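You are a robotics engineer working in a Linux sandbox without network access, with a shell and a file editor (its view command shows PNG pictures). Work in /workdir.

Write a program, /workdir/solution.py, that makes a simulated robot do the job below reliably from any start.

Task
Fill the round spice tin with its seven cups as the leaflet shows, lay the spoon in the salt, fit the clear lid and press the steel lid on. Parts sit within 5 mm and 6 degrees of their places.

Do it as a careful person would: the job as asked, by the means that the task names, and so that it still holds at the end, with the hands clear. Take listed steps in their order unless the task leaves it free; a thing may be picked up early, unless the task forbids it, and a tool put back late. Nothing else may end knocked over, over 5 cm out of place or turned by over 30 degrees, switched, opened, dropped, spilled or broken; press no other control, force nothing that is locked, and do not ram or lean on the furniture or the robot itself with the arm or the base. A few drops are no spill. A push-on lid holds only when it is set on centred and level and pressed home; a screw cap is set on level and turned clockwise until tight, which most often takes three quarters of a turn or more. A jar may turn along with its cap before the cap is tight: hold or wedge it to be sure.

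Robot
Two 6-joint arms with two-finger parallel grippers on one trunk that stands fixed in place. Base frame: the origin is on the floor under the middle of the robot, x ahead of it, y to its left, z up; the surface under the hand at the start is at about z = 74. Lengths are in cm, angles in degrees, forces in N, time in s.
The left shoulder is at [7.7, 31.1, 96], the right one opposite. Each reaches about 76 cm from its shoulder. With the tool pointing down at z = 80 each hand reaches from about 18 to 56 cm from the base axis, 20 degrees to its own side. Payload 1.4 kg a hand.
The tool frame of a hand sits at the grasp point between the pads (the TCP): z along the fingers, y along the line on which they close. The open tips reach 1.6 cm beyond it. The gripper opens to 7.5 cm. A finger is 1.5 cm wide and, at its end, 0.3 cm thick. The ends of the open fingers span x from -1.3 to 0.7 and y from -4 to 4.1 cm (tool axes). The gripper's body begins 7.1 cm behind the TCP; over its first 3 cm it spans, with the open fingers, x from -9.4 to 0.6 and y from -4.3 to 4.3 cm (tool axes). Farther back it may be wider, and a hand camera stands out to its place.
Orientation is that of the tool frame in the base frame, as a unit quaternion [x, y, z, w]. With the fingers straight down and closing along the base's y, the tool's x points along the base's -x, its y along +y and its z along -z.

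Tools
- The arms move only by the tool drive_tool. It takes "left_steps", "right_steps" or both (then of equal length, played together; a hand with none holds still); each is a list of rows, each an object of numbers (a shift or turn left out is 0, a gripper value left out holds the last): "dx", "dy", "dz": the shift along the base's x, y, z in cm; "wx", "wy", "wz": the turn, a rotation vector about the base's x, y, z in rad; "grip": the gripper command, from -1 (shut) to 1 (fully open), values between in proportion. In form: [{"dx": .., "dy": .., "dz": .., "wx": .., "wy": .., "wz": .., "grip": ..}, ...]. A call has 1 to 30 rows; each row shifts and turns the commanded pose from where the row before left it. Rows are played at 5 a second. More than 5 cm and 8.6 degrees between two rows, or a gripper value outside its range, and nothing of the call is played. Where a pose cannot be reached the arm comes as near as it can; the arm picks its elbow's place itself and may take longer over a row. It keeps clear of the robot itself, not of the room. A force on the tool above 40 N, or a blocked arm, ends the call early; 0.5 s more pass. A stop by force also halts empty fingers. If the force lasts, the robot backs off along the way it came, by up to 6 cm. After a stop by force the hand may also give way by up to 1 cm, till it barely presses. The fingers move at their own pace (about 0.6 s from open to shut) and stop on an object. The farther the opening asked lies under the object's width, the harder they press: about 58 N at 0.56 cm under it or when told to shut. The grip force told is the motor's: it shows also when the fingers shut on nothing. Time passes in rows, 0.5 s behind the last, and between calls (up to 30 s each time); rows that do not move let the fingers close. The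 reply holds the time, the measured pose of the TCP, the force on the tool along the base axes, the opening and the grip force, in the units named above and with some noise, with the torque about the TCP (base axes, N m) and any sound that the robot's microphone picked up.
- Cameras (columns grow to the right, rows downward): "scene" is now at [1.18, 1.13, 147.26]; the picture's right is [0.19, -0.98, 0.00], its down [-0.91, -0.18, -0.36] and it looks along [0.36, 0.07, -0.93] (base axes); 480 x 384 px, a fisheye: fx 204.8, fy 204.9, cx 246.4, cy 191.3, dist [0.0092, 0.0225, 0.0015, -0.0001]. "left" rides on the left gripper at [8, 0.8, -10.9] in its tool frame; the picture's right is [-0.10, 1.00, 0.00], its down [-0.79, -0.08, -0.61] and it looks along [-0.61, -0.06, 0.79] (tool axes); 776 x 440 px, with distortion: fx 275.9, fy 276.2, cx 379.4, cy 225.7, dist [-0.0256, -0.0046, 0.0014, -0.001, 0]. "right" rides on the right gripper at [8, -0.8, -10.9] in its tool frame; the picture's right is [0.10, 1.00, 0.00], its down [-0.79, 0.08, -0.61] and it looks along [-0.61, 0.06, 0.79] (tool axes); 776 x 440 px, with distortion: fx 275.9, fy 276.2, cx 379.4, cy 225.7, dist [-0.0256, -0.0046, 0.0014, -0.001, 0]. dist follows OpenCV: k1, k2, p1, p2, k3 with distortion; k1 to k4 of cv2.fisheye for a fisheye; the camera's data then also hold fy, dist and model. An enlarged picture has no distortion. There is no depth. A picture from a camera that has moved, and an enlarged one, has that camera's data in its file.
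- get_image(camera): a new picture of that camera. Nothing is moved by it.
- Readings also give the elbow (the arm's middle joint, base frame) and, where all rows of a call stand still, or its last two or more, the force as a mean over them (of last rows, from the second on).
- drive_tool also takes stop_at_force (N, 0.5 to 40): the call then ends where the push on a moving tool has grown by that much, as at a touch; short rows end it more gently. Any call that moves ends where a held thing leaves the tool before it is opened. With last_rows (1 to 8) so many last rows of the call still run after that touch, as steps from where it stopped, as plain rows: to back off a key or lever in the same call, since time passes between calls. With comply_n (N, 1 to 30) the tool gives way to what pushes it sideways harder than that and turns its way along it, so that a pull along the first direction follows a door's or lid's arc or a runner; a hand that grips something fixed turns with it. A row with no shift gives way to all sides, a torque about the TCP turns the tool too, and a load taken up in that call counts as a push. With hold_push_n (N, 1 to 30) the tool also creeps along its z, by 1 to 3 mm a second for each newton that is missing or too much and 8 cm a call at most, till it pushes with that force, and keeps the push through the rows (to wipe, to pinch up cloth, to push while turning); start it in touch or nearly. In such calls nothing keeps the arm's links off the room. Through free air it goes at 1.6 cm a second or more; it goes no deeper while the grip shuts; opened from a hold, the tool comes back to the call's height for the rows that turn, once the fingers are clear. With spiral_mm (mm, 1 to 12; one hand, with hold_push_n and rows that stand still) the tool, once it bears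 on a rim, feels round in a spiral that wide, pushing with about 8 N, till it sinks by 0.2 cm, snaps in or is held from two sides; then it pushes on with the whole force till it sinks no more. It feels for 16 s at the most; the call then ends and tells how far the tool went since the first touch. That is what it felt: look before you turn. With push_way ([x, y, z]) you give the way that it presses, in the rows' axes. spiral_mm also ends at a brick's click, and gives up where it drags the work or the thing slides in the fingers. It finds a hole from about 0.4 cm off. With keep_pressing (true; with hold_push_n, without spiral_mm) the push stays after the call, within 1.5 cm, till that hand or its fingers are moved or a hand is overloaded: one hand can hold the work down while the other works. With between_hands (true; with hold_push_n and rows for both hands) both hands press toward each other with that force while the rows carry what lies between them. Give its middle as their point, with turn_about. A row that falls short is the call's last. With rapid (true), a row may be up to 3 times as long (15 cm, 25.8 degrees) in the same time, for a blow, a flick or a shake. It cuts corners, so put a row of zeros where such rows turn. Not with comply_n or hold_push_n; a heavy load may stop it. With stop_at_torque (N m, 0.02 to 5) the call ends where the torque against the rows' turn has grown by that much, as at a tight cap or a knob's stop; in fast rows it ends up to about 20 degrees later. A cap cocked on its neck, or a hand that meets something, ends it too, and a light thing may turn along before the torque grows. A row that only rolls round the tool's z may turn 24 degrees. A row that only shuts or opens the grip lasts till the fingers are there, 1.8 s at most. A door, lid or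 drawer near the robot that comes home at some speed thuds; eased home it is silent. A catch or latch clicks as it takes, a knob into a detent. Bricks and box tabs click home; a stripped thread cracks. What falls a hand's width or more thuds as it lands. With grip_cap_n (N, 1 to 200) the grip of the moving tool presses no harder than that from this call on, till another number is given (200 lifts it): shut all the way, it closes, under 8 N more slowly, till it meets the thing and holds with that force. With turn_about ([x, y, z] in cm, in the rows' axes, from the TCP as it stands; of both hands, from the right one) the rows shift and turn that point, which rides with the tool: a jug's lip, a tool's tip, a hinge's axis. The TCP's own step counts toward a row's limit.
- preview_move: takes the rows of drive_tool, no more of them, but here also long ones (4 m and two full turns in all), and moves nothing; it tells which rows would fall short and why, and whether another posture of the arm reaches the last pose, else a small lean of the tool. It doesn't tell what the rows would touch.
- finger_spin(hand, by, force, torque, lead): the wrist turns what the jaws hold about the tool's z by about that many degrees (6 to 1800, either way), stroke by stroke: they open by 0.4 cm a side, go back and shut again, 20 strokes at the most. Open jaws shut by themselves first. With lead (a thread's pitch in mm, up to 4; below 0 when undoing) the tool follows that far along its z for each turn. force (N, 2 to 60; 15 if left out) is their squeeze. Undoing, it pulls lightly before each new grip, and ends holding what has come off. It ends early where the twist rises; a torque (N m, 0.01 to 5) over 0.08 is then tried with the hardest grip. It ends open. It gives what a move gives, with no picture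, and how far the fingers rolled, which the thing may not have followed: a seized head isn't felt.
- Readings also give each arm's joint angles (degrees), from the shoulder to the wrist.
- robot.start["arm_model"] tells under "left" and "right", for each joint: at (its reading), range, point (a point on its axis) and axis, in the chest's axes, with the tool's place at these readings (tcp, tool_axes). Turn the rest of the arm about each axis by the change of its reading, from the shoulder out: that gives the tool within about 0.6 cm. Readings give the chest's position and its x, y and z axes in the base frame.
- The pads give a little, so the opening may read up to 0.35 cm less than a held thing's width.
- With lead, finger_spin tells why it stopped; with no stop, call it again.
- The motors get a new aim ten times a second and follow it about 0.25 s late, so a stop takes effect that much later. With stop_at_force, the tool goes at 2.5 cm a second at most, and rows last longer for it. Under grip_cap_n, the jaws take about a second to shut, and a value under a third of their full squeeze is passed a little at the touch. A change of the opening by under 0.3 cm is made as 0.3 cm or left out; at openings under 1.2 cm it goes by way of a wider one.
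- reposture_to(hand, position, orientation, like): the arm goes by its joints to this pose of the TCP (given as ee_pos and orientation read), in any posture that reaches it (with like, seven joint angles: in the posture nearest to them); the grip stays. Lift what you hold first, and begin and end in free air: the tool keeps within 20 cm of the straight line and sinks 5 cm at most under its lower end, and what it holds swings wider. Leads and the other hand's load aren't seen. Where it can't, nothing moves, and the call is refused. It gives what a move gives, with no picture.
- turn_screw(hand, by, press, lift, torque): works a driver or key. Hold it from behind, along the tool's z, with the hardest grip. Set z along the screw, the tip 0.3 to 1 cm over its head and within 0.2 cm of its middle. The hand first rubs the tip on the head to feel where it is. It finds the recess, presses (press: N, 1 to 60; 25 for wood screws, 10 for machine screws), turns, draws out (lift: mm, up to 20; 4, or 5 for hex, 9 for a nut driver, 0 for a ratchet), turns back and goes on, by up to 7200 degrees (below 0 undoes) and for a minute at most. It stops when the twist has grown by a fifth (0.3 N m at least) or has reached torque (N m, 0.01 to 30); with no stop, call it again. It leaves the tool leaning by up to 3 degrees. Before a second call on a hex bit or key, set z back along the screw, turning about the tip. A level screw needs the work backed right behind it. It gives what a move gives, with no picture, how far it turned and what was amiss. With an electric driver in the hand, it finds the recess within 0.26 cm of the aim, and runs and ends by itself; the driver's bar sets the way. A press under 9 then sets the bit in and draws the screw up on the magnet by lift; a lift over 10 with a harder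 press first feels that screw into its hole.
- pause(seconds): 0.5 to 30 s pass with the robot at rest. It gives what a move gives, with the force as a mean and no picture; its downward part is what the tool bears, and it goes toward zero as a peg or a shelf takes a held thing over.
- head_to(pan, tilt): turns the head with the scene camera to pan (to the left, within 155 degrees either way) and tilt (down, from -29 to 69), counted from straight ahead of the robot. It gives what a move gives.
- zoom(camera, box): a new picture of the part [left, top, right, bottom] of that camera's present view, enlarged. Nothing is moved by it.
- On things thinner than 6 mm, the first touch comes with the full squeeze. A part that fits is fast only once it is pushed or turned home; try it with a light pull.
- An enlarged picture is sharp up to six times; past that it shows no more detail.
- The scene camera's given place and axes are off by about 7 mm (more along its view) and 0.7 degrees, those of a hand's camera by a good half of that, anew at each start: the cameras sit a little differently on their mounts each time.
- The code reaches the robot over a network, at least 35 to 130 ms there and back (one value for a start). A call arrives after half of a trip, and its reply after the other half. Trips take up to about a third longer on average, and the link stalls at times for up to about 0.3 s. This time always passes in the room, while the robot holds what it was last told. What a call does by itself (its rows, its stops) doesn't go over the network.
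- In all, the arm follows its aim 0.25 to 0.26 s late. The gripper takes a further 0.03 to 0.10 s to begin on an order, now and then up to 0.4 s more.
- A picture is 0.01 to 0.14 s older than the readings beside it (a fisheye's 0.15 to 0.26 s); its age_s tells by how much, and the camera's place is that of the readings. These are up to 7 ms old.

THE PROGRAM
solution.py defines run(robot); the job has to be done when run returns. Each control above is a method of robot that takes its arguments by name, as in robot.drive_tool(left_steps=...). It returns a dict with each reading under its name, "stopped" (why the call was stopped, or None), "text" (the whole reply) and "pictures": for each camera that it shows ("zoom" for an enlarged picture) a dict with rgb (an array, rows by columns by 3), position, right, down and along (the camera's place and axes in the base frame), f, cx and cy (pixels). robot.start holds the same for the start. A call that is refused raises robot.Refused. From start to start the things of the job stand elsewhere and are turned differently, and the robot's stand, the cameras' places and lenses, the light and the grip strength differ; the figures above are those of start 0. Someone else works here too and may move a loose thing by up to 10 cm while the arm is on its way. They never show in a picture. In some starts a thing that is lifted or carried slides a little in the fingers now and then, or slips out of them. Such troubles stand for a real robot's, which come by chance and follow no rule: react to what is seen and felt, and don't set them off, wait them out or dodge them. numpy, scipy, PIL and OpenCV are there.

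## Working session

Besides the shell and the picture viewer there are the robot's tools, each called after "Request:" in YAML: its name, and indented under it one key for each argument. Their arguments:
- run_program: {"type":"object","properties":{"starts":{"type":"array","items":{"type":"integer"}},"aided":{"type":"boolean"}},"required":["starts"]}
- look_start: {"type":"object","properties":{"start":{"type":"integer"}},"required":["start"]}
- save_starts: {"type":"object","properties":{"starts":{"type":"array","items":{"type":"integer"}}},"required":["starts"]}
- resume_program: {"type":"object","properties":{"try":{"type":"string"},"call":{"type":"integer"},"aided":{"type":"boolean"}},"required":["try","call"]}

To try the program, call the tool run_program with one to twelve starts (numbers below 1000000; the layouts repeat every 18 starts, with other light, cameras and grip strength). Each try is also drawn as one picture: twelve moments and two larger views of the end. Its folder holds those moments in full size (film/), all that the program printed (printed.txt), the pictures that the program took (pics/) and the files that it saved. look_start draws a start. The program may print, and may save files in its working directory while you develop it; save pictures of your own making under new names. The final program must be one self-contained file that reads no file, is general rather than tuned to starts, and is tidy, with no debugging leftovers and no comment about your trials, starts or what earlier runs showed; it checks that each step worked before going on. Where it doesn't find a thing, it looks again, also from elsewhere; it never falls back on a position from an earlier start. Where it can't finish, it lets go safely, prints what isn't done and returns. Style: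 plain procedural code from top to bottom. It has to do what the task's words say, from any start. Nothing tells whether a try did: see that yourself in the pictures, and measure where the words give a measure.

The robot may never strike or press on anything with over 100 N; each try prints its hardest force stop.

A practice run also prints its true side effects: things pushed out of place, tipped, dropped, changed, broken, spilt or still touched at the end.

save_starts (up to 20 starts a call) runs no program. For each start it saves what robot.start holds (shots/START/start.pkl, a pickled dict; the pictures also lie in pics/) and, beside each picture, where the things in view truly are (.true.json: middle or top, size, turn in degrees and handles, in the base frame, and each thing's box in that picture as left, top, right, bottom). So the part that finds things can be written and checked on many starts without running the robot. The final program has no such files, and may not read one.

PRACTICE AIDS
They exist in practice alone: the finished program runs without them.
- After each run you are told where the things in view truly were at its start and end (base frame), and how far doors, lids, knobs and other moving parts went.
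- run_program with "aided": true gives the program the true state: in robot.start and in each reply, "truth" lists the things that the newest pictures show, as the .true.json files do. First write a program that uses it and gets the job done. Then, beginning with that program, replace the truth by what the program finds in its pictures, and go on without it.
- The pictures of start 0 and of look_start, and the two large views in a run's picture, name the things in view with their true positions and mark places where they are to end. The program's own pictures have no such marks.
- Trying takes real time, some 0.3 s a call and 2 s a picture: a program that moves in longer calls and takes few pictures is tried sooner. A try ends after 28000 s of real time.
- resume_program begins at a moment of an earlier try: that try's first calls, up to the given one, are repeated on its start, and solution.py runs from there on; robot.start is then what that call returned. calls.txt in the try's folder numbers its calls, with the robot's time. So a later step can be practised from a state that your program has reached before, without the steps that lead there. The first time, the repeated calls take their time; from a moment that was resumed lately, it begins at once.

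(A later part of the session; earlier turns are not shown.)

```bash
cd /workdir; ls; wc -l src/*; cat build.py; cat src/05_dbg.txt; cat src/10_base.py
```

```text
build.py
f1.py
lib.py
lib0.py
mont.py
old
pics
runs
shots
show.py
solution.py
src
start0
tab.py
vis.py
x1.py
x2.py
x3.py
   22 src/05_dbg.txt
  161 src/10_base.py
  193 src/20_vision.py
   90 src/25_survey.py
  183 src/30_motion.py
   74 src/40_plan.py
  125 src/60_cups.py
  848 total
import sys,glob,re
final='--final' in sys.argv
extra=[a for a in sys.argv[1:] if a.endswith('.py')]
s=''.join(open(f).read() for f in sorted(glob.glob('src/*.py')))
if final:
    s='\n'.join(l for l in s.split('\n') if '#DBG' not in l)
else:
    s+=''.join('\n\n'+open(f).read() for f in extra)
    s=s.replace('def run(robot):','def real_run(robot):')+'\n\n'+open('src/05_dbg.txt').read()
open('lib.py' if '--lib' in sys.argv else 'solution.py','w').write(s)
import pickle, time, traceback
np.set_printoptions(precision=2, suppress=True, linewidth=220)
VIEWS = []
LOG = []
WW = {}
def dbg(*a):
    t = WW['w']['reply']['time'] if WW and 'reply' in WW['w'] else 0
    LOG.append('%6.1f v%-3d ' % (t, len(VIEWS)) + ' '.join(('%.2f' % x if isinstance(x, float) else str(x)) for x in a))
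def dump():
    open('log.txt', 'w').write('\n'.join(LOG) + '\n')
    out = []
    for v in VIEWS:
        d = {k: x for k, x in v.items() if k not in ('tones', 'rgb')}
        d['jpg'] = cv2.imencode('.jpg', v['rgb'], [cv2.IMWRITE_JPEG_QUALITY, 96, cv2.IMWRITE_JPEG_SAMPLING_FACTOR, cv2.IMWRITE_JPEG_SAMPLING_FACTOR_444])[1]
        out.append(d)
    pickle.dump(out, open('views.pkl', 'wb'))
def run(robot):
    try:
        real_run(robot)
    except BaseException:
        dbg(traceback.format_exc()); print(traceback.format_exc()[-900:])
    dump()
"""Fill the round spice tin as its leaflet shows, lay the spoon in the salt and put both lids on.

The head camera finds the things. Every grip and every setting down is then steered by the hand's
own camera, which measures the round rims against the fingertips. Lengths are in cm.
"""
import cv2
import numpy as np
from scipy.optimize import linear_sum_assignment
from scipy.spatial.transform import Rotation

UP = np.array([0.0, 0.0, 1.0])
HANDS = ("left", "right")
TABLE_Z = 74.0
SURVEY_X, SURVEY_Y = (12, 84), (-88, 56)

# The parts.
CUP_R, CUP_H, CUP_WALL = 2.7, 4.0, 0.14
TIN_R, TIN_H, TIN_WALL, TIN_FLOOR = 8.86, 6.8, 0.11, 0.3
BOARD_HALF, BOARD_H = 14.0, 0.8

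# The leaflet: the salt first, in the middle; then the ring, by bearing from straight ahead.
RING_R = 5.73
RING = {"fennel": 120, "chilli": 60, "turmeric": 0, "cumin": 300, "coriander": 240, "mustard": 180}
CUPS = ("salt",) + tuple(RING)
SPOON_BEARING = -90

# A finger, in tool axes: its straight edge, its end, and how it widens and thickens from there.
EDGE_X, END_Z, END_WIDTH, END_THICK, WIDENS, THICKENS = 0.7, 1.6, 1.07, 0.3, 0.89, 0.17
OPEN = 7.5

# How things are handled.
HIGH = 89.0
GRIP_FORCE = 20
CUP_GRIP_DEPTH, CUP_LET_GO = 0.9, 6.0


# ---------------------------------------------------------------- geometry

def unit(v):
    v = np.asarray(v, float)
    return v / np.maximum(np.linalg.norm(v, axis=-1, keepdims=True), 1e-12)


def dot(a, b):
    return (a * b).sum(-1)


def size(v):
    return float(np.linalg.norm(v))


def turn(vector):
    return Rotation.from_rotvec(vector).as_matrix()


def turn_vector(rot):
    return Rotation.from_matrix(rot).as_rotvec()


def angle(a, b):
    return float(np.degrees(np.arccos(np.clip(unit(a) @ unit(b), -1, 1))))


def swing(a, b):
    """The least turn that takes direction a to direction b."""
    return turn(unit(np.cross(a, b)) * np.radians(angle(a, b)))


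def heading(degrees):
    a = np.radians(degrees)
    return np.stack([np.cos(a), np.sin(a), 0 * a], -1)


def bearing(v):
    return float(np.degrees(np.arctan2(v[1], v[0])))


def wrap(degrees):
    return (degrees + 180) % 360 - 180


def level(v):
    return np.asarray(v) * [1, 1, 0]


def basis(normal):
    u = unit(np.cross([0.0, 1.0, 0.0], normal))
    return u, np.cross(normal, u)


def circle(centre, normal, radius, count):
    a = np.arange(count)[:, None] * 2 * np.pi / count
    u, v = basis(normal)
    return centre[..., None, :] + radius * (np.cos(a) * u[..., None, :] + np.sin(a) * v[..., None, :])


def tool_turn(yaw, pitch):
    """The tool pointing down with its camera behind, then pitched ahead and turned to this heading."""
    ahead, c, s = heading(yaw), np.cos(np.radians(pitch)), np.sin(np.radians(pitch))
    return np.stack([-c * ahead - s * UP, np.cross(UP, ahead), s * ahead - c * UP], -1)


def climb(score, limits, first=3000, keep=24, rounds=14, wide=0.15):
    """The best point within +-limits and its score, by a random search that narrows."""
    rng = np.random.default_rng(0)
    limits = np.array(limits, float)
    x = rng.uniform(-1, 1, (first, len(limits))) * limits
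    x[0] = 0
    x = x[np.argsort(-score(x))[:keep]]
    for spread in np.geomspace(wide, wide / 20, rounds):
        y = x[:, None] + rng.normal(size=(len(x), 30, len(limits))) * limits * spread
        y[:, 0] = x
        s = score(y.reshape(-1, len(limits))).reshape(len(x), -1)
        x = y[np.arange(len(x)), s.argmax(1)]
    return x[s.max(1).argmax()], float(s.max())


# ---------------------------------------------------------------- the arms

def read_arm(model, chest):
    used = [0, 1, 3, 4, 5, 6]
    arm = {key: np.array(model[key], float)[used] for key in ("at", "range", "point", "axis")}
    arm.update(point=arm["point"] + chest, axis=unit(arm["axis"]), home=np.array(model["tcp"]) + chest,
               home_rot=Rotation.from_matrix(np.array(model["tool_axes"]).T).as_matrix())
    tcp, rot, points = forward(arm, [0, 0, 90, 0, 90, 0])
    wrist = np.array([points[4][0], points[4][1], points[5][2]])
    fore = points[3] - points[2]
    arm.update(shoulder=np.array([*points[0][:2], points[1][2]]), stand_off=points[1][0] - points[0][0],
               upper=size(points[2] - points[1]), fore=size(fore), crank=np.arctan2(fore[2], fore[0]),
               link=wrist[0] - points[3][0], wrist=rot.T @ (wrist - tcp), sense=np.sign(arm["axis"][0][2]))
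    return arm


def forward(arm, angles):
    rot, shift, points = np.eye(3), np.zeros(3), []
    for point, axis, at, q in zip(arm["point"], arm["axis"], arm["at"], angles):
        points.append(rot @ point + shift)
        step = turn(rot @ axis * np.radians(q - at))
        rot, shift = step @ rot, step @ (shift - points[-1]) + points[-1]
    return rot @ arm["home"] + shift, rot @ arm["home_rot"], points


def inverse(arm, pos, rot):
    """Joint angles for poses, and the room left to the nearest limit (below 0: out of reach)."""
    wrist = pos + rot @ arm["wrist"] - arm["shoulder"]
    out, z = unit(level(wrist)), rot[..., 2]
    dip = np.arctan2(-z[..., 2], dot(z, out))
    x = dot(wrist, out) - arm["stand_off"] - arm["link"] * np.cos(dip)
    h = wrist[..., 2] + arm["link"] * np.sin(dip)
    a, b, span = arm["upper"], arm["fore"], np.hypot(x, h)
    bend = np.arccos(np.clip((span ** 2 - a * a - b * b) / (2 * a * b), -1, 1))
    lean = np.arctan2(x, h) - np.arctan2(b * np.sin(bend), a + b * np.cos(bend))
    elbow = bend + arm["crank"]
    under = -np.sin(dip)[..., None] * out - np.cos(dip)[..., None] * UP
    q = np.stack([arm["sense"] * np.arctan2(out[..., 1], out[..., 0]), lean, elbow,
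                  dip - lean - elbow + np.pi / 2,
                  np.pi / 2 - arm["sense"] * np.arcsin(np.clip(dot(z, np.cross(UP, out)), -1, 1)),
                  arm["sense"] * np.arctan2(-dot(rot[..., 1], under), dot(rot[..., 0], under))], -1)
    q = np.degrees(q)
    room = np.minimum(q - arm["range"][:, 0], arm["range"][:, 1] - q).min(-1)
    return q, np.minimum(room, 6 * (a + b - span))
```

```bash
cd /workdir; cat src/20_vision.py; cat src/25_survey.py
```

```text
# ---------------------------------------------------------------- pictures

def camera_axes(picture):
    return Rotation.from_matrix([picture[key] for key in ("right", "down", "along")]).as_matrix()


def tones(rgb):
    """Brightness and two colour differences, on a log scale so that the light matters little."""
    mix = np.float32([[0.33, -1, 0.6], [0.34, 0, -1.2], [0.33, 1, 0.6]])
    return np.log(rgb.astype(np.float32) + 14) @ mix


def new_view(picture, eye, axes):
    return {"rgb": picture["rgb"], "tones": cv2.GaussianBlur(tones(picture["rgb"]), (0, 0), 0.7),
            "eye": eye, "axes": axes, "f": picture["f"], "middle": np.array([picture["cx"], picture["cy"]])}


def project(view, points):
    p = (points - view["eye"]) @ view["axes"].T
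    return view["middle"] + view["f"] * p[..., :2] / np.maximum(p[..., 2:], 1e-3)


def in_view(view, px, margin=0):
    return ((px >= margin) & (px <= np.array(view["rgb"].shape[1::-1]) - 1 - margin)).all(-1)


def sample(image, px):
    px = np.clip(px, -1e4, 1e4).astype(np.float32)
    return cv2.remap(image, px[..., 0], px[..., 1], cv2.INTER_LINEAR, borderMode=cv2.BORDER_REPLICATE)


def zoom_on(w, camera, eye, axes, points):
    """An enlarged picture that holds these points, for a camera at this pose."""
    lens = w["lens"][camera]
    p = (points - eye) @ axes.T
    off = np.maximum(np.linalg.norm(p[:, :2], axis=1), 1e-6)
    theta = np.arctan2(off, p[:, 2])
    spread = theta * (1 + 0.02 * theta ** 2) if camera == "scene" else np.tan(np.minimum(theta, 1.3))
    px = [lens["cx"], lens["cy"]] + lens["f"] * p[:, :2] * (spread / off)[:, None]
    whole = np.array(lens["rgb"].shape[1::-1], float)
    px = np.clip(px, 0, whole)
    half = np.clip((px.max(0) - px.min(0)) / 2, 24, whole / 2)
    half = np.clip(half, half.max() / 1.75, whole / 2)
    middle = np.clip((px.max(0) + px.min(0)) / 2, half, whole - half)
    box = [int(v) for v in np.r_[np.ceil(middle - half), np.floor(middle + half)]]
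    return w["robot"].zoom(camera=camera, box=box)["pictures"]["zoom"]


def cropped(view, points):
    px = project(view, points)
    left, top = np.clip(px.min(0), 0, np.array(view["rgb"].shape[1::-1]) - 16).astype(int)
    right, bottom = np.maximum(px.max(0), [left + 16, top + 16]).astype(int)
    return dict({key: view[key] for key in ("eye", "axes", "f")}, middle=view["middle"] - [left, top],
                **{key: view[key][top:bottom, left:right] for key in ("rgb", "tones")})


def tone_at(view, points):
    return np.median(sample(view["tones"], project(view, points)[None])[0], 0)


def edge_maps(view):
    """At half size and for 8 directions across: how clearly a sharp edge passes each pixel."""
    if "edges" not in view:
        sharp = view["tones"] - cv2.GaussianBlur(view["tones"], (0, 0), 2.5)
        gx, gy = cv2.Sobel(sharp, -1, 1, 0) / 4, cv2.Sobel(sharp, -1, 0, 1) / 4
        xx, xy, yy = (cv2.pyrDown((a * b) @ np.ones(3, np.float32)) for a, b in ((gx, gx), (gx, gy), (gy, gy)))
        grain = 0.02 + 2 * cv2.blur(np.sqrt(np.maximum((xx + yy) / 2 - np.hypot((xx - yy) / 2, xy), 0)), (7, 7))
        edges, (v, u) = [], np.mgrid[-3:4, -3:4]
        for c, s, _ in heading(np.arange(8) * 22.5):
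            line = np.exp(-(c * u + s * v) ** 2 - (c * v - s * u) ** 2 / 12)
            across = float(2 * (c * c - s * s)) * (xx - yy) + float(8 * c * s) * xy - xx - yy
            edges.append(np.sqrt(np.maximum(cv2.filter2D(across, -1, line / line.sum()), 0)))
        edges = np.array(edges)
        view["edges"] = np.float32(edges / (edges + grain))
    return view["edges"]


def way_of(across):
    return np.round(np.arctan2(across[:, 1], across[:, 0]) * 8 / np.pi).astype(int) % 8


def widened(maps, pixels):
    box = (int(pixels) | 1,) * 2
    return np.array([cv2.blur(cv2.dilate(m, np.ones(box, np.uint8)), box) for m in maps])


def edge_profiles(view, px, across, offsets):
    """How clearly an edge passes at these offsets from each point."""
    spots, along = px[:, None] + offsets[:, None] * across[:, None], across[:, None, ::-1] * [1, -1]
    tone = sum(sample(view["tones"], spots + k * along) for k in range(-3, 4, 2)) / 4
    step = np.roll(tone, -3, 1) - np.roll(tone, 3, 1)
    step[:, :3] = step[:, -3:] = 0
    step = np.maximum(np.linalg.norm(step, axis=-1) - np.linalg.norm(np.median(step, 1, keepdims=True), axis=-1), 0)
    peak = cv2.dilate(step, np.ones((1, 11), np.uint8)) + 1e-6
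    return (step / peak) ** 3 * peak ** 2 / (peak ** 2 + 0.05 ** 2) * in_view(view, spots, 3)


# ---------------------------------------------------------------- fitting outlines to pictures
# An outline is an array of points by 3 by 3: each point, the line's direction there, and half the
# width of the line, if it is a band with two edges such as the top of a thin wall.

def ring(centre, normal, radius, band=0.0, count=72):
    out = circle(np.zeros(3), normal, 1, count)
    return np.stack([centre + radius * out, np.cross(normal, out), band / 2 * out], 1)


def line(a, b, count):
    return np.array([[a + (b - a) * (k + 0.5) / count, unit(b - a), np.zeros(3)] for k in range(count)])


def moved(outline, pivot, rot, shift):
    result = outline @ rot.T
    result[:, 0] += pivot + shift - rot @ pivot
    return result


def edges_of(view, outline):
    """The outline's edges that are in view: (their points, offsets in pixels, directions across)."""
    outline = outline[in_view(view, project(view, outline[:, 0]), 4)]
    points = outline[:, 0]
    px = project(view, points)
    across = unit(project(view, points + 0.01 * outline[:, 1]) - px)[:, ::-1] * [1, -1]
    half = np.abs(dot(project(view, points + outline[:, 2]) - px, across))
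    band = outline[:, 2].any(1)
    half = (np.maximum(half, 1.1) * band)[:, None] * across
    return np.r_[points, points[band]], np.r_[half, -half[band]], np.r_[across, across[band]]


def fit_outline(view, outline, pivot, limits):
    """The turn about the pivot and the shift that lay an outline on the picture's edges, and the share
    of it that the picture then bears out. limits: 3 in cm and 3 in degrees, along the view's axes."""
    rng, limits = np.random.default_rng(0), np.r_[limits[:3], np.radians(limits[3:])] + 1e-6
    points, beside, across = edges_of(view, outline)
    if len(points) < 16:
        return np.eye(3), np.zeros(3), 0.0

    def pixels(x, points):
        x = x * limits
        return project(view, pivot + x[:, None, :3] + (points - pivot) @ turn(x[:, 3:]).transpose(0, 2, 1))

    def slopes(x):
        return dot(pixels(x + 1e-3 * np.eye(6), points) - pixels(x[None], points), across) / 1e-3

    def improve(x, score, spread, rounds):
        """Random steps, each of which moves the outline by about so many pixels."""
        for _ in range(rounds):
            y = x[:, None] + rng.normal(size=(len(x), 32, 6)) / np.hypot(gains / spread, 4) @ modes
            y[:, 0] = x
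            s = (score(y.reshape(-1, 6)).reshape(len(x), -1) - 0.01 * dot(y, y) - (np.abs(y) > 1.3).any(-1))
            x = y[np.arange(len(x)), s.argmax(1)]
        return x[np.argsort(-s.max(1))], s.max()

    def rough(x):
        px = np.clip((pixels(x, points[few]) + beside[few]) / 2 + 0.5, 0, np.array(maps.shape[:0:-1]) - 1).astype(int)
        return maps[way, px[..., 1], px[..., 0]].mean(1)

    _, gains, modes = np.linalg.svd(slopes(np.zeros(6)).T / np.sqrt(len(points)), full_matrices=False)
    few = np.unique(np.linspace(0, len(points) - 1, 91).astype(int))
    way, slack = way_of(across[few]), 2.0
    while np.prod(np.maximum(gains / slack, 1)) > 400:
        slack *= 1.6
    x, maps = rng.uniform(-1, 1, (6000, 6)), widened(edge_maps(view), slack)
    x[0] = 0
    x = x[np.argsort(0.01 * dot(x, x) - rough(x))[:64]]
    while slack > 1.9:
        maps = widened(edge_maps(view), slack)
        x = improve(x, rough, slack / 3, 3)[0][:max(len(x) * 2 // 3, 12)]
        slack /= 1.6

    def polish(x0, spreads):
        points, beside, across = edges
        profiles = edge_profiles(view, pixels(x0[None], points)[0] + beside, across, np.arange(-40, 41) / 4)
        slope, x = slopes(x0), np.tile(x0, (6, 1))
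        for spread in spreads:
            smooth = cv2.GaussianBlur(profiles, (21, 1), 0.5 + 2 * spread)
            x, best = improve(x, lambda y: smooth[np.arange(len(points)), np.clip(
                40.5 + 4 * (y - x0) @ slope, 0, 80).astype(int)].mean(1), spread, 3)
        return best, x[0], profiles[np.arange(len(points)), np.clip(40.5 + 4 * (x[0] - x0) @ slope, 0, 80).astype(int)]

    def renew(x):
        rot, shift = turn(x[3:] * limits[3:]), x[:3] * limits[:3]
        points, beside, across = edges_of(view, moved(outline, pivot, rot, shift))
        return (points - pivot - shift) @ rot + pivot, beside, across

    edges = points, beside, across = renew(x[0])
    if len(points) < 16:
        return np.eye(3), np.zeros(3), 0.0
    x = max((polish(start, (1.5, 0.8, 0.4)) for start in x[:6]), key=lambda result: result[0])[1]
    _, x, clear = polish(x, (0.5, 0.25, 0.12, 0.06))
    view.setdefault("marks", []).append((pixels(x[None], points)[0] + beside, clear > 0.25))  #DBG
    return turn(x[3:] * limits[3:]), x[:3] * limits[:3], float((clear > 0.25).mean())


# ---------------------------------------------------------------- the head camera
# A thing is a dict with its "centre" (for a round one, that of its rim) and its turn "rot".

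def new_thing(kind, centre, rot=np.eye(3)):
    return {"kind": kind, "centre": np.array(centre, float), "rot": rot}


def square(half):
    side = line(np.array([half, 2 - half, 0]), np.array([half, half - 2, 0]), 20)
    return np.concatenate([side @ turn(k * np.pi / 2 * UP).T for k in range(4)])


OUTLINES = {"cup": ring(np.zeros(3), UP, CUP_R - CUP_WALL / 2, CUP_WALL, 60),
            "tin": ring(np.zeros(3), UP, TIN_R - TIN_WALL / 2, TIN_WALL, 150),
            "clear lid": ring(np.zeros(3), UP, 8.2, 0.5, 120),
            "steel lid": ring(np.zeros(3), UP, 9.0, 0.0, 180),
            "board": square(BOARD_HALF)}


def outline_of(thing):
    return moved(OUTLINES[thing["kind"]], np.zeros(3), thing["rot"], thing["centre"])


def around(thing, margin):
    """Points round a thing that a picture of it must hold."""
    points = outline_of(thing)[::3, 0]
    return (points[:, None] + margin * np.r_[np.eye(3), -np.eye(3)]).reshape(-1, 3)


def fit_thing(view, thing, limits):
    rot, shift, cover = fit_outline(view, outline_of(thing), thing["centre"], limits)
    return dict(thing, centre=thing["centre"] + shift, rot=rot @ thing["rot"], cover=cover)


def scene_view(w, points):
    head = w["lens"]["scene"]
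    picture = zoom_on(w, "scene", head["position"], camera_axes(head), points)
    VIEWS.append(new_view(picture, picture["position"], camera_axes(picture))); return VIEWS[-1]  #DBG
    return new_view(picture, picture["position"], camera_axes(picture))


def plan_view(eye, views):
    """The whole table, as a camera at the head's place would show it looking straight down."""
    x, y = np.mgrid[SURVEY_X[1]:SURVEY_X[0]:-0.09, SURVEY_Y[1]:SURVEY_Y[0]:-0.09]
    points, rgb = np.stack([x, y, 0 * x + 77], -1), np.zeros(x.shape + (3,), np.uint8)
    inmost = np.full(x.shape, -1e9)
    for view in views:
        px = project(view, points)
        inside = np.minimum(px, np.array(view["rgb"].shape[1::-1]) - px).min(-1)
        rgb[inside > inmost] = sample(view["rgb"], px)[inside > inmost]
        inmost = np.maximum(inside, inmost)
    picture = {"rgb": rgb, "f": (eye[2] - 77) / 0.09,
               "cx": (SURVEY_Y[1] - eye[1]) / 0.09, "cy": (SURVEY_X[1] - eye[0]) / 0.09}
    return new_view(picture, eye, -np.eye(3)[[1, 0, 2]])


def at_height(view, px, z):
    """The point at this height that a pixel shows."""
    ray = np.r_[(px - view["middle"]) / view["f"], 1] @ view["axes"]
    return view["eye"] + ray * (z - view["eye"][2]) / ray[2]


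def likely_places(plan, kind, z, turns, slack, count):
    """Where in the plan view a thing's outline, in one of these turns, meets most edges."""
    maps, middle, scores = widened(edge_maps(plan), slack), np.array([45, 10, z]), []
    maps = maps - 0.5 * np.array([cv2.blur(m, (21, 21)) for m in maps])
    pad = np.pad(maps, ((0, 0), (130, 130), (130, 130)))
    for rot in turns:
        outline = outline_of(new_thing(kind, middle, rot))
        points, _, across = edges_of(plan, outline[::max(len(outline) // 40, 1)] * [[1], [1], [0]])
        spots = np.round((project(plan, points) - project(plan, middle)) / 2).astype(int) + 130
        scores.append(sum(pad[way, v:v + maps.shape[1], u:u + maps.shape[2]]
                          for way, (u, v) in zip(way_of(across), spots)) / len(spots))
    best, found = np.max(scores, 0), []
    for _ in range(count):
        v, u = np.unravel_index(best.argmax(), best.shape)
        found.append(new_thing(kind, at_height(plan, 2 * np.array([u, v]), z), turns[np.argmax([s[v, u] for s in scores])]))
        found[-1]["score"] = best[v, u]  #DBG
        cv2.circle(best, (int(u), int(v)), 18, -1, -1)
    return found


def tilt_of(thing):
    return angle(thing["rot"][:, 2], UP)


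def spice_tone(view, cup):
    return tone_at(view, np.concatenate([circle(cup["centre"], cup["rot"][:, 2], r, 24) for r in (0.6, 1.2, 1.8)]))
```

```bash
cd /workdir; cat src/30_motion.py; cat src/40_plan.py; cat src/60_cups.py; cat show.py; cat x1.py; cat x3.py
```

```text
# ---------------------------------------------------------------- moving

def note(w, reply):
    """Keep what a reply tells of both hands."""
    for hand in HANDS:
        w[hand].update(pos=np.array(reply[hand + "_ee_pos"]), gap=reply[hand + "_finger_gap"],
                       rot=Rotation.from_quat(reply[hand + "_orientation"]).as_matrix())
    w["reply"] = reply  #DBG
    return reply


def pose_of(arm):
    """Where the tool truly is: its reading, set right by what its camera last saw."""
    return arm["pos"] + arm["offset"], arm["tilt"] @ arm["rot"]


def as_read(arm, pos, rot):
    return pos - arm["offset"], arm["tilt"].T @ rot


def drive(w, arm, path, step=2.5, **options):
    """Lead the tool through poses as they would be read. Tells why it was stopped, if it was."""
    rows, pos, rot = [], arm["pos"], arm["rot"]
    for next_pos, next_rot in path:
        move = np.r_[next_pos - pos, turn_vector(next_rot @ rot.T)]
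        count = int(max(size(move[:3]) / step, size(move[3:]) / 0.12)) + 1
        rows += [dict(zip(("dx", "dy", "dz", "wx", "wy", "wz"), (move / count).tolist()))] * count
        pos, rot = next_pos, next_rot
    rows.append({"dx": 0.0})
    for i in range(0, len(rows), 30):
        reply = note(w, w["robot"].drive_tool(**{arm["hand"] + "_steps": rows[i:i + 30]}, **options))
        if reply["stopped"]:
            dbg("STOPPED", reply["stopped"], reply[arm["hand"] + "_ft_force"])  #DBG
            return reply["stopped"]
    return None


def go(w, arm, pos, rot, within=0.06, **options):
    """Go straight to a pose, and make up for what the soft joints leave short."""
    pos, rot = as_read(arm, pos, rot)
    for _ in range(4):
        stopped = drive(w, arm, [(pos, rot)], **options)
        if stopped or (size(pos - arm["pos"]) < within and size(turn_vector(rot @ arm["rot"].T)) < within / 6):
            break
    dbg("go", _ + 1, pos - arm["pos"], np.degrees(turn_vector(rot @ arm["rot"].T)), w["reply"][arm["hand"] + "_ft_force"])  #DBG
    return stopped


def rise(w, arm, by, **options):
    pos, rot = pose_of(arm)
    return go(w, arm, pos + by * UP, rot, within=1.0, **options)


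def within_reach(arm, pos, rot):
    """The position, drawn toward the shoulder as far as the arm needs to reach it with ease."""
    options = pos - np.arange(0, 12, 0.25)[:, None] * unit(level(pos - arm["shoulder"]))
    return options[np.argmax(inverse(arm, options, rot)[1] > 4)]


def yaw_of(rot):
    return bearing(rot[:, 1]) - 90


def travel(w, arm, pos, rot, height=HIGH):
    """Rise clear of everything, swing round the shoulder and come down to a pose."""
    pos, rot = as_read(arm, pos, rot)
    ends, leans = [], []
    for p, r in ((arm["pos"], arm["rot"]), (pos, rot)):
        out = level(p - arm["shoulder"])
        ends.append([bearing(out), size(out), max(p[2], height), wrap(yaw_of(r) - bearing(out))])
        leans.append(turn(-np.radians(yaw_of(r)) * UP) @ r)
    first, change, lean = np.array(ends[0]), np.diff(ends, axis=0)[0], turn_vector(leans[1] @ leans[0].T)
    count = int(max(abs(change[0]) / 3, abs(change[1]) / 2.3, abs(change[0] + change[3]) / 6.5, size(lean) / 0.1)) + 1
    path = []
    for part in np.linspace(0, 1, count + 1):
        way, out, z, yaw = first + part * change
        r = turn(np.radians(way + yaw) * UP) @ turn(part * lean) @ leans[0]
        path.append((within_reach(arm, level(arm["shoulder"]) + out * heading(way) + z * UP, r), r))
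    arm["parked"] = False
    return drive(w, arm, path + [(within_reach(arm, pos, rot), rot)], step=3.0)


def park(w, arm):
    """Take the arm out of the head camera's view."""
    if not arm["parked"]:
        side = np.sign(arm["shoulder"][1])
        arm.update(offset=np.zeros(3), tilt=np.eye(3))
        travel(w, arm, np.array([14, 52 * side, 97]), tool_turn(70 * side, 0))
        arm["parked"] = True


def set_gap(w, arm, gap, force=GRIP_FORCE):
    rows = [{"grip": float(np.clip(2 * gap / OPEN - 1, -1, 1))}] + [{"dx": 0.0}] * 3
    note(w, w["robot"].drive_tool(**{arm["hand"] + "_steps": rows}, grip_cap_n=force))
    dbg("gap", gap, arm["gap"], w["reply"][arm["hand"] + "_gripper_force"], w["reply"][arm["hand"] + "_ft_force"])  #DBG


# ---------------------------------------------------------------- the hand's camera

def hand_view(w, arm, points):
    """An enlarged picture of these points by the hand's camera."""
    pos, rot = pose_of(arm)
    picture = zoom_on(w, arm["hand"], pos + rot @ arm["eye"], arm["axes"] @ rot.T, points)
    arm["rot"] = camera_axes(picture).T @ arm["axes"]
    arm["pos"] = picture["position"] - arm["rot"] @ arm["eye_as_read"]
    pos, rot = pose_of(arm)
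    view = new_view(picture, pos + rot @ arm["eye"], arm["axes"] @ rot.T)
    VIEWS.append(view)  #DBG
    return view


def finger_outline(gap):
    """Points on the edges of both fingertips, in tool axes, and the edges' directions."""
    points, ways = [], []
    for side in (-1, 1):
        corners = np.array([[EDGE_X, gap / 2 + END_THICK + 1.6 * THICKENS, END_Z - 1.6],
                            [EDGE_X, gap / 2 + END_THICK, END_Z], [EDGE_X, gap / 2, END_Z],
                            [EDGE_X - END_WIDTH, gap / 2, END_Z],
                            [EDGE_X - END_WIDTH - WIDENS, gap / 2, END_Z - 1]]) * [1, side, 1]
        for a, b, count in zip(corners, corners[1:], (10, 6, 6, 6)):
            points += [a + (b - a) * (k + 0.5) / count for k in range(count)]
            ways += [b - a] * count
    return np.array(points), np.array(ways)


def sight_fingers(w, arm):
    """Find where the camera sits on the hand from the outline of the open fingertips."""
    pos, rot = pose_of(arm)
    points, ways = finger_outline(arm["gap"])
    view = hand_view(w, arm, pos + np.r_[points * [1, 1.35, 1] + [1.5, 0, 1], points - [1.5, 0, 1]] @ rot.T)
    view.update(eye=arm["eye_as_read"], axes=arm["axes"], tones=cv2.GaussianBlur(view["tones"], (0, 0), 1.0))
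    across = unit(project(view, points + 0.01 * ways) - project(view, points))[:, ::-1] * [2.5, -2.5]
    arm["sightings"].append((view, points, across))

    def score(shifts):
        total = 0
        for seen, outline, out in arm["sightings"]:
            px = project(seen, outline - shifts[:, None])
            step = np.linalg.norm(sample(seen["tones"], px + out) - sample(seen["tones"], px - out), axis=-1)
            total = total + (step / (step + 0.6)).mean(1)
        return total / len(arm["sightings"])

    shift, fit = climb(score, [1.3, 1.3, 1.3], first=12000)
    arm["eye"] = arm["eye_as_read"] + shift
    view["marks"] = [(project(view, points - shift), np.ones(len(points), bool))]  #DBG
    dbg("fingers", arm["hand"], shift, round(fit, 2))  #DBG


def sight_rim(w, arm, rim, reach, tilt):
    """A rim as the hand's camera sees it, or None."""
    span = np.r_[tuple(circle(rim["centre"] + k * reach * UP, rim["normal"], rim["radius"] + reach + 0.3, 24)
                       for k in (-0.5, 0.5))]
    seen = fit_rim(hand_view(w, arm, span), rim, reach, reach, tilt)
    dbg("rim", rim["radius"], seen["centre"] - rim["centre"], round(angle(seen["normal"], rim["normal"]), 1), "cover %.2f of %.2f" % (seen["cover"], seen["shown"]))  #DBG
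    return seen if seen["cover"] > max(0.2, 0.35 * seen["shown"]) else None


def correct(arm, fix, seen, known):
    """Set the hand's pose right: what it saw at one place is at another, and turned by fix."""
    arm["offset"] = known + fix @ (pose_of(arm)[0] - seen) - arm["pos"]
    arm["tilt"] = fix @ arm["tilt"]


def locate(w, arm, rim, reach, tilt):
    """Tie the hand's pose to a rim whose place is known. Tells whether the rim was seen."""
    for wider in (1, 2):
        seen = sight_rim(w, arm, rim, min(reach * wider, 4.5), min(tilt * wider, 12))
        if seen:
            correct(arm, swing(seen["normal"], rim["normal"]), seen["centre"], rim["centre"])
            return True
    return False


def sight_held(w, arm, held, reach, tilt):
    """The rim of the thing in the fingers, in tool axes, or None."""
    pos, rot = pose_of(arm)
    seen = sight_rim(w, arm, dict(held, centre=pos + rot @ held["centre"], normal=rot @ held["normal"]), reach, tilt)
    if not seen:
        return None
    pos, rot = pose_of(arm)
    return dict(held, centre=(seen["centre"] - pos) @ rot, normal=seen["normal"] @ rot)


# ---------------------------------------------------------------- choosing a grip

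def hand_points(gap):
    """Points on the outside of the fingers, the gripper's body and its camera, in tool axes."""
    points = [[x, side * (gap / 2 + min(END_THICK + THICKENS * back, 0.8)), END_Z - back]
              for back in (0, 0.45, 0.9, 1.3, 2, 2.7, 3.2, 3.7, 4.4, 5.5, 7, 8.7) for side in (-1, 1)
              for x in np.linspace(EDGE_X, EDGE_X - END_WIDTH - WIDENS * back, 3 if back < 2 else 5)]
    points += [[x, y, z] for x in (-9.4, -6, -3, 0.6) for y in (-4.3, 0, 4.3) for z in (-7.1, -10)]
    points += [[x, y, z] for x in (7.3, 10.1) for y in (-2, 0, 2) for z in (-13.2, -11.8, -10.4)]
    return np.array(points)


def obstacles(w, but, at):
    """What the hand must miss near a place: (top's centre, inner radius, outer radius, margin)."""
    within = in_tin(w, at)
    things = [(w["tin"]["centre"], TIN_R - 0.18, TIN_R, 0.1 if within else 0.8)]
    things += [(cup["centre"] + CUP_R * size(level(cup["normal"])) * UP, -9, CUP_R,
                0 if within and in_tin(w, cup["centre"]) else 0.6)
               for name, cup in w["cups"].items() if name != but]
    return [thing for thing in things if size(level(thing[0] - at)) < thing[2] + 17]


def in_tin(w, place):
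    return size(level(place - w["tin"]["centre"])) < TIN_R


def ease(arm, pos, rot, gap, things):
    """How much room, in cm, each pose leaves to the things and to the ends of the arm's reach."""
    room = np.minimum(inverse(arm, pos, rot)[1], inverse(arm, pos + 5 * UP, rot)[1] + 3)
    result = (room - 8) / 30 - 9 * (room < 1)
    points = np.float32(pos[room >= 1, None] + hand_points(gap) @ rot[room >= 1].transpose(0, 2, 1))
    clear = np.minimum(result[room >= 1], points[:, -42:, 2].min(1) - TABLE_Z - BOARD_H - 1)
    for top, inner, outer, margin in things:
        out = np.hypot(points[..., 0] - top[0], points[..., 1] - top[1])
        beside, above = np.maximum(out - outer, inner - out), points[..., 2] - top[2]
        away = np.where((beside > 0) & (above > 0), np.hypot(beside, above), np.maximum(beside, above))
        clear = np.minimum(clear, away.min(1) - margin)
    result[room >= 1] = clear
    return result


def grip_point(pitch, inset, depth):
    """The point, in tool axes, that lies depth above the fingers' ends and inset from their straight edge."""
    return np.array([EDGE_X - inset, 0, END_Z]) + depth * UP @ tool_turn(0, pitch)


def best_headings(w, grips, centre, normal, gap, things, yaws=np.arange(-180, 180, 5.0)):
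    """For each grip (hand, pitch, point), the heading that suits a place best and the room it leaves."""
    best = []
    for hand, pitch, point in grips:
        rot = swing(UP, normal) @ tool_turn(yaws, pitch)
        room = ease(w[hand], centre - rot @ point, rot, gap, things)
        askew = np.abs(wrap(yaws - bearing(centre - w[hand]["shoulder"])))
        k = np.argmax(np.minimum(room, 0.8) - askew / 3000)
        best.append((room[k], yaws[k]))
    return np.array(best)


CUP_GRIPS = [(hand, pitch, grip_point(pitch, inset, CUP_GRIP_DEPTH))
             for hand in HANDS for pitch in range(0, 50, 5) for inset in (0.2, 0.5, 0.8)]


def cup_headings(w, name, centre, normal=UP):
    gap = CUP_LET_GO if in_tin(w, centre) else OPEN
    return best_headings(w, CUP_GRIPS, centre, normal, gap, obstacles(w, name, centre))


def best_grip(grips, start, end):
    """The grip that leaves most room at both ends of a move; of equals, a moderate pitch."""
    room = np.minimum(start[:, 0], end[:, 0])
    k = np.argmax(np.minimum(room, 0.6) - [abs(pitch - 15) / 300 for _, pitch, _ in grips])
    return dict(zip(("hand", "pitch", "point"), grips[k]), start=start[k, 1], end=end[k, 1], room=room[k])


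# ---------------------------------------------------------------- the cups

def off_by(arm, pos, rot):
    """How far the tool is from a pose; a degree counts as 0.08 cm."""
    now_pos, now_rot = pose_of(arm)
    return max(size(pos - now_pos), 0.08 * np.degrees(size(turn_vector(rot @ now_rot.T))))


def steer(w, arm, rim, pos, rot, within):
    """Go to a pose, looking at the rim and correcting till the hand is there."""
    for _ in range(4):
        if go(w, arm, pos, rot) or not locate(w, arm, rim, 1.0, 4):
            return False
        if off_by(arm, pos, rot) < within:
            return True
    return off_by(arm, pos, rot) < 2.5 * within


def take_cup(w, name, grip):
    """Grip a cup by the top of its wall and lift it. Gives its rim in tool axes, or None."""
    arm, cup = w[grip["hand"]], w["cups"][name]
    rot = swing(UP, cup["normal"]) @ tool_turn(grip["start"], grip["pitch"])
    pos = cup["centre"] - rot @ grip["point"]
    if travel(w, arm, pos + 7 * UP, rot):
        return None
    if len(arm["sightings"]) < 3:
        sight_fingers(w, arm)
    if not (locate(w, arm, cup, 3.0, 8) and steer(w, arm, cup, pos + 2.2 * cup["normal"], rot, 0.2)):
        return None
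    if go(w, arm, pos, rot, step=1.0):
        return None
    if grip["pitch"] < 42 and locate(w, arm, cup, 0.5, 3) and off_by(arm, pos, rot) > 0.1:
        go(w, arm, pos, rot)
    set_gap(w, arm, 0)
    truth(w, name + " cup")  #DBG
    if abs(arm["gap"] - 2 * CUP_R) > 0.5:
        set_gap(w, arm, OPEN)
        return None
    rise(w, arm, 2.0, step=1.0)
    truth(w, name + " cup")  #DBG
    travel(w, arm, pos + 7 * UP, tool_turn(grip["start"], grip["pitch"]), height=pos[2] + 7)
    truth(w, name + " cup")  #DBG
    held = sight_held(w, arm, dict(cup, centre=grip["point"], normal=cup["normal"] @ rot), 1.0, 8)
    dbg("held", held and (held["centre"] - grip["point"], held["normal"] - cup["normal"] @ rot), arm["gap"])  #DBG
    return held


def holding_pose(held, centre, yaw, pitch):
    """The tool's pose that has the held rim level at this centre."""
    rot = tool_turn(yaw, pitch)
    rot = swing(rot @ held["normal"], UP) @ rot
    return centre - rot @ held["centre"], rot


def align_with_ring(w, arm, place, but=None):
    """Set the hand's heading right by the cups of the ring that stand nearest to a place."""
    tin, errors = w["tin"]["centre"], []
    ring = [cup for name, cup in w["cups"].items()
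            if name != but and in_tin(w, cup["centre"]) and size(level(cup["centre"] - tin)) > RING_R - 1]
    for cup in sorted(ring, key=lambda cup: size(cup["centre"] - place))[:3]:
        seen = sight_rim(w, arm, cup, 0.6, 2) if len(errors) < 2 else None
        if seen and abs(size(seen["centre"] - tin) - size(cup["centre"] - tin)) < 0.3:
            errors.append(wrap(bearing(cup["centre"] - tin) - bearing(seen["centre"] - tin)))
    dbg("ring yaw", np.array(errors))  #DBG
    if errors:
        correct(arm, turn(np.radians(np.mean(errors)) * UP), tin, tin)


def set_cup_in_tin(w, name, grip, held, place):
    """Lower the held cup into its place in the tin, looking again at each stage."""
    arm, tin = w[grip["hand"]], w["tin"]
    if travel(w, arm, *holding_pose(held, place + 10 * UP, grip["end"], grip["pitch"])):
        return False
    if not locate(w, arm, tin, 3.0, 8):
        return False
    for height, within in ((7.8, 0.3), (4.7, 0.08), (1.2, 0.08)):
        for attempt in range(5):
            if go(w, arm, *holding_pose(held, place + height * UP, grip["end"], grip["pitch"]), step=1.5):
                return False
            if not locate(w, arm, tin, 1.0, 4):
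                return False
            if attempt == 0 and height > 4:
                align_with_ring(w, arm, place, name)
            held = sight_held(w, arm, held, 0.6, 6) or held
            error = off_by(arm, *holding_pose(held, place + height * UP, grip["end"], grip["pitch"]))
            dbg("stage", height, error, "est", pose_of(arm)[0] + pose_of(arm)[1] @ held["centre"] - 2 * UP, "held", held["centre"], held["normal"])  #DBG
            truth(w, name + " cup")  #DBG
            if error < within:
                break
    go(w, arm, *holding_pose(held, place, grip["end"], grip["pitch"]), step=0.5, within=0.1)
    truth(w, name + " cup")  #DBG
    set_gap(w, arm, CUP_LET_GO)
    truth(w, name + " cup")  #DBG
    rise(w, arm, 1.5, step=0.7)
    rise(w, arm, 4)
    set_gap(w, arm, OPEN)
    truth(w, name + " cup")  #DBG
    return True


def place_of(w, name):
    """Where the middle of a cup's rim belongs."""
    middle = w["tin"]["centre"] - (TIN_H - TIN_FLOOR - CUP_H) * UP
    return middle + RING_R * heading(RING[name]) if name in RING else middle


def truth(w, name):  #DBG
    for t in w["reply"].get("truth", []):  #DBG
        if t["name"] == name: dbg("   truth", name, t["centre"], t["tilt"], t["yaw"])  #DBG


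def new_world(robot):
    w = {"robot": robot, "lens": robot.start["pictures"], "cups": {}}
    WW["w"] = w  #DBG
    for hand in HANDS:
        w[hand] = read_arm(robot.start["arm_model"][hand], np.array(robot.start["chest position"]))
    note(w, robot.start)
    for hand in HANDS:
        arm, picture = w[hand], w["lens"][hand]
        eye = (picture["position"] - arm["pos"]) @ arm["rot"]
        arm.update(hand=hand, offset=np.zeros(3), tilt=np.eye(3), parked=False, sightings=[],
                   eye=eye, eye_as_read=eye, axes=camera_axes(picture) @ arm["rot"])
    return w
import sys,pickle,cv2,numpy as np,glob
from mont import mont
def load(run):
    V=pickle.load(open(glob.glob(f'runs/{run}')[-1]+'/views.pkl','rb'))
    for v in V: v['rgb']=cv2.imdecode(v['jpg'],1)
    return V
def draw(v,label='',marks=True,W=640,H=480):
    im=(255*(v['rgb']/255.)**0.7).astype(np.uint8); k=min(W/im.shape[1],H/im.shape[0])
    im=cv2.resize(im,None,fx=k,fy=k,interpolation=cv2.INTER_AREA if k<1 else cv2.INTER_CUBIC)
    if marks:
      for px,good in v.get('marks',[]):
        for p,g in zip(px,good):
            if np.abs(p).max()<5000: cv2.circle(im,tuple(np.round((p+.5)*k-.5).astype(int)),1,(0,255,0) if g else (255,0,255),-1)
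    cv2.putText(im,label,(4,16),0,0.6,(255,255,0),2)
    return im
if __name__=='__main__':
    V=load(sys.argv[1]); cols=int(sys.argv[2]); W=1560//cols
    ids=[]
    for a in sys.argv[3:]:
        if a=='n': continue
        ids+=list(range(int(a.split('-')[0]),int(a.split('-')[-1])+1))
    mont([draw(V[i-1],f'v{i}','n' not in sys.argv,W,int(W*.7)) for i in ids if i<=len(V)],cols)
def tsurvey(w):
    for h in HANDS: park(w, w[h])
    r = w['robot'].get_image(camera='scene')
    T = {t['name']: t for t in r['truth']}
    w['T'] = T
    w['tin'] = new_rim(np.array(T['round spice tin']['centre']) + 3.4 * UP, TIN_RIM_R, 0.15)
    for n in CUPS:
        w['cups'][n] = new_rim(np.array(T[n + ' cup']['centre']) + 2 * UP, CUP_RIM_R)
    dbg('survey', w['tin']['centre'], {n: c['centre'] - place_of(w, n) for n, c in w['cups'].items() if in_tin(w, c['centre'])})

def run(robot):
    w = new_world(robot)
    robot.head_to(pan=-3, tilt=56)
    for name in CUPS:
        tsurvey(w)
        place = place_of(w, name)
        grip = best_grip(CUP_GRIPS, cup_headings(w, name, w['cups'][name]['centre']), cup_headings(w, name, place))
        dbg('====', name, grip, place - 2 * UP)
        held = take_cup(w, name, grip)
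        if not held: break
        if not set_cup_in_tin(w, name, grip, held, place): break
    tsurvey(w)
    print(LOG[-1])
def run(robot):
    w = new_world(robot)
    robot.head_to(pan=-3, tilt=56)
    for h in HANDS: park(w, w[h])
    r = robot.get_image(camera='scene'); w['lens']['scene'] = r['pictures']['scene']
    for x in (12, 48):
        for y in (-88, -52, -16, 20):
            scene_view(w, np.array([[x + a, y + b, 77.] for a in (-1, 18, 37) for b in (-1, 18, 37)]))
    T = {t['name']: t for t in r['truth']}
    for n, h in (('little spice spoon', 4), ('round spice tin', 11), ('clear inner lid', 11), ('spice tin lid', 11)):
        scene_view(w, circle(np.array(T[n]['centre']), UP, h, 16))
    c = np.array(T['round spice tin']['centre']) + [29, 0, 10]
    scene_view(w, c + np.array([[-12, -24, -13], [-12, 24, -13], [3, 24, 14], [3, -24, 14]]))
    pickle.dump(T, open('truth.pkl', 'wb'))
```

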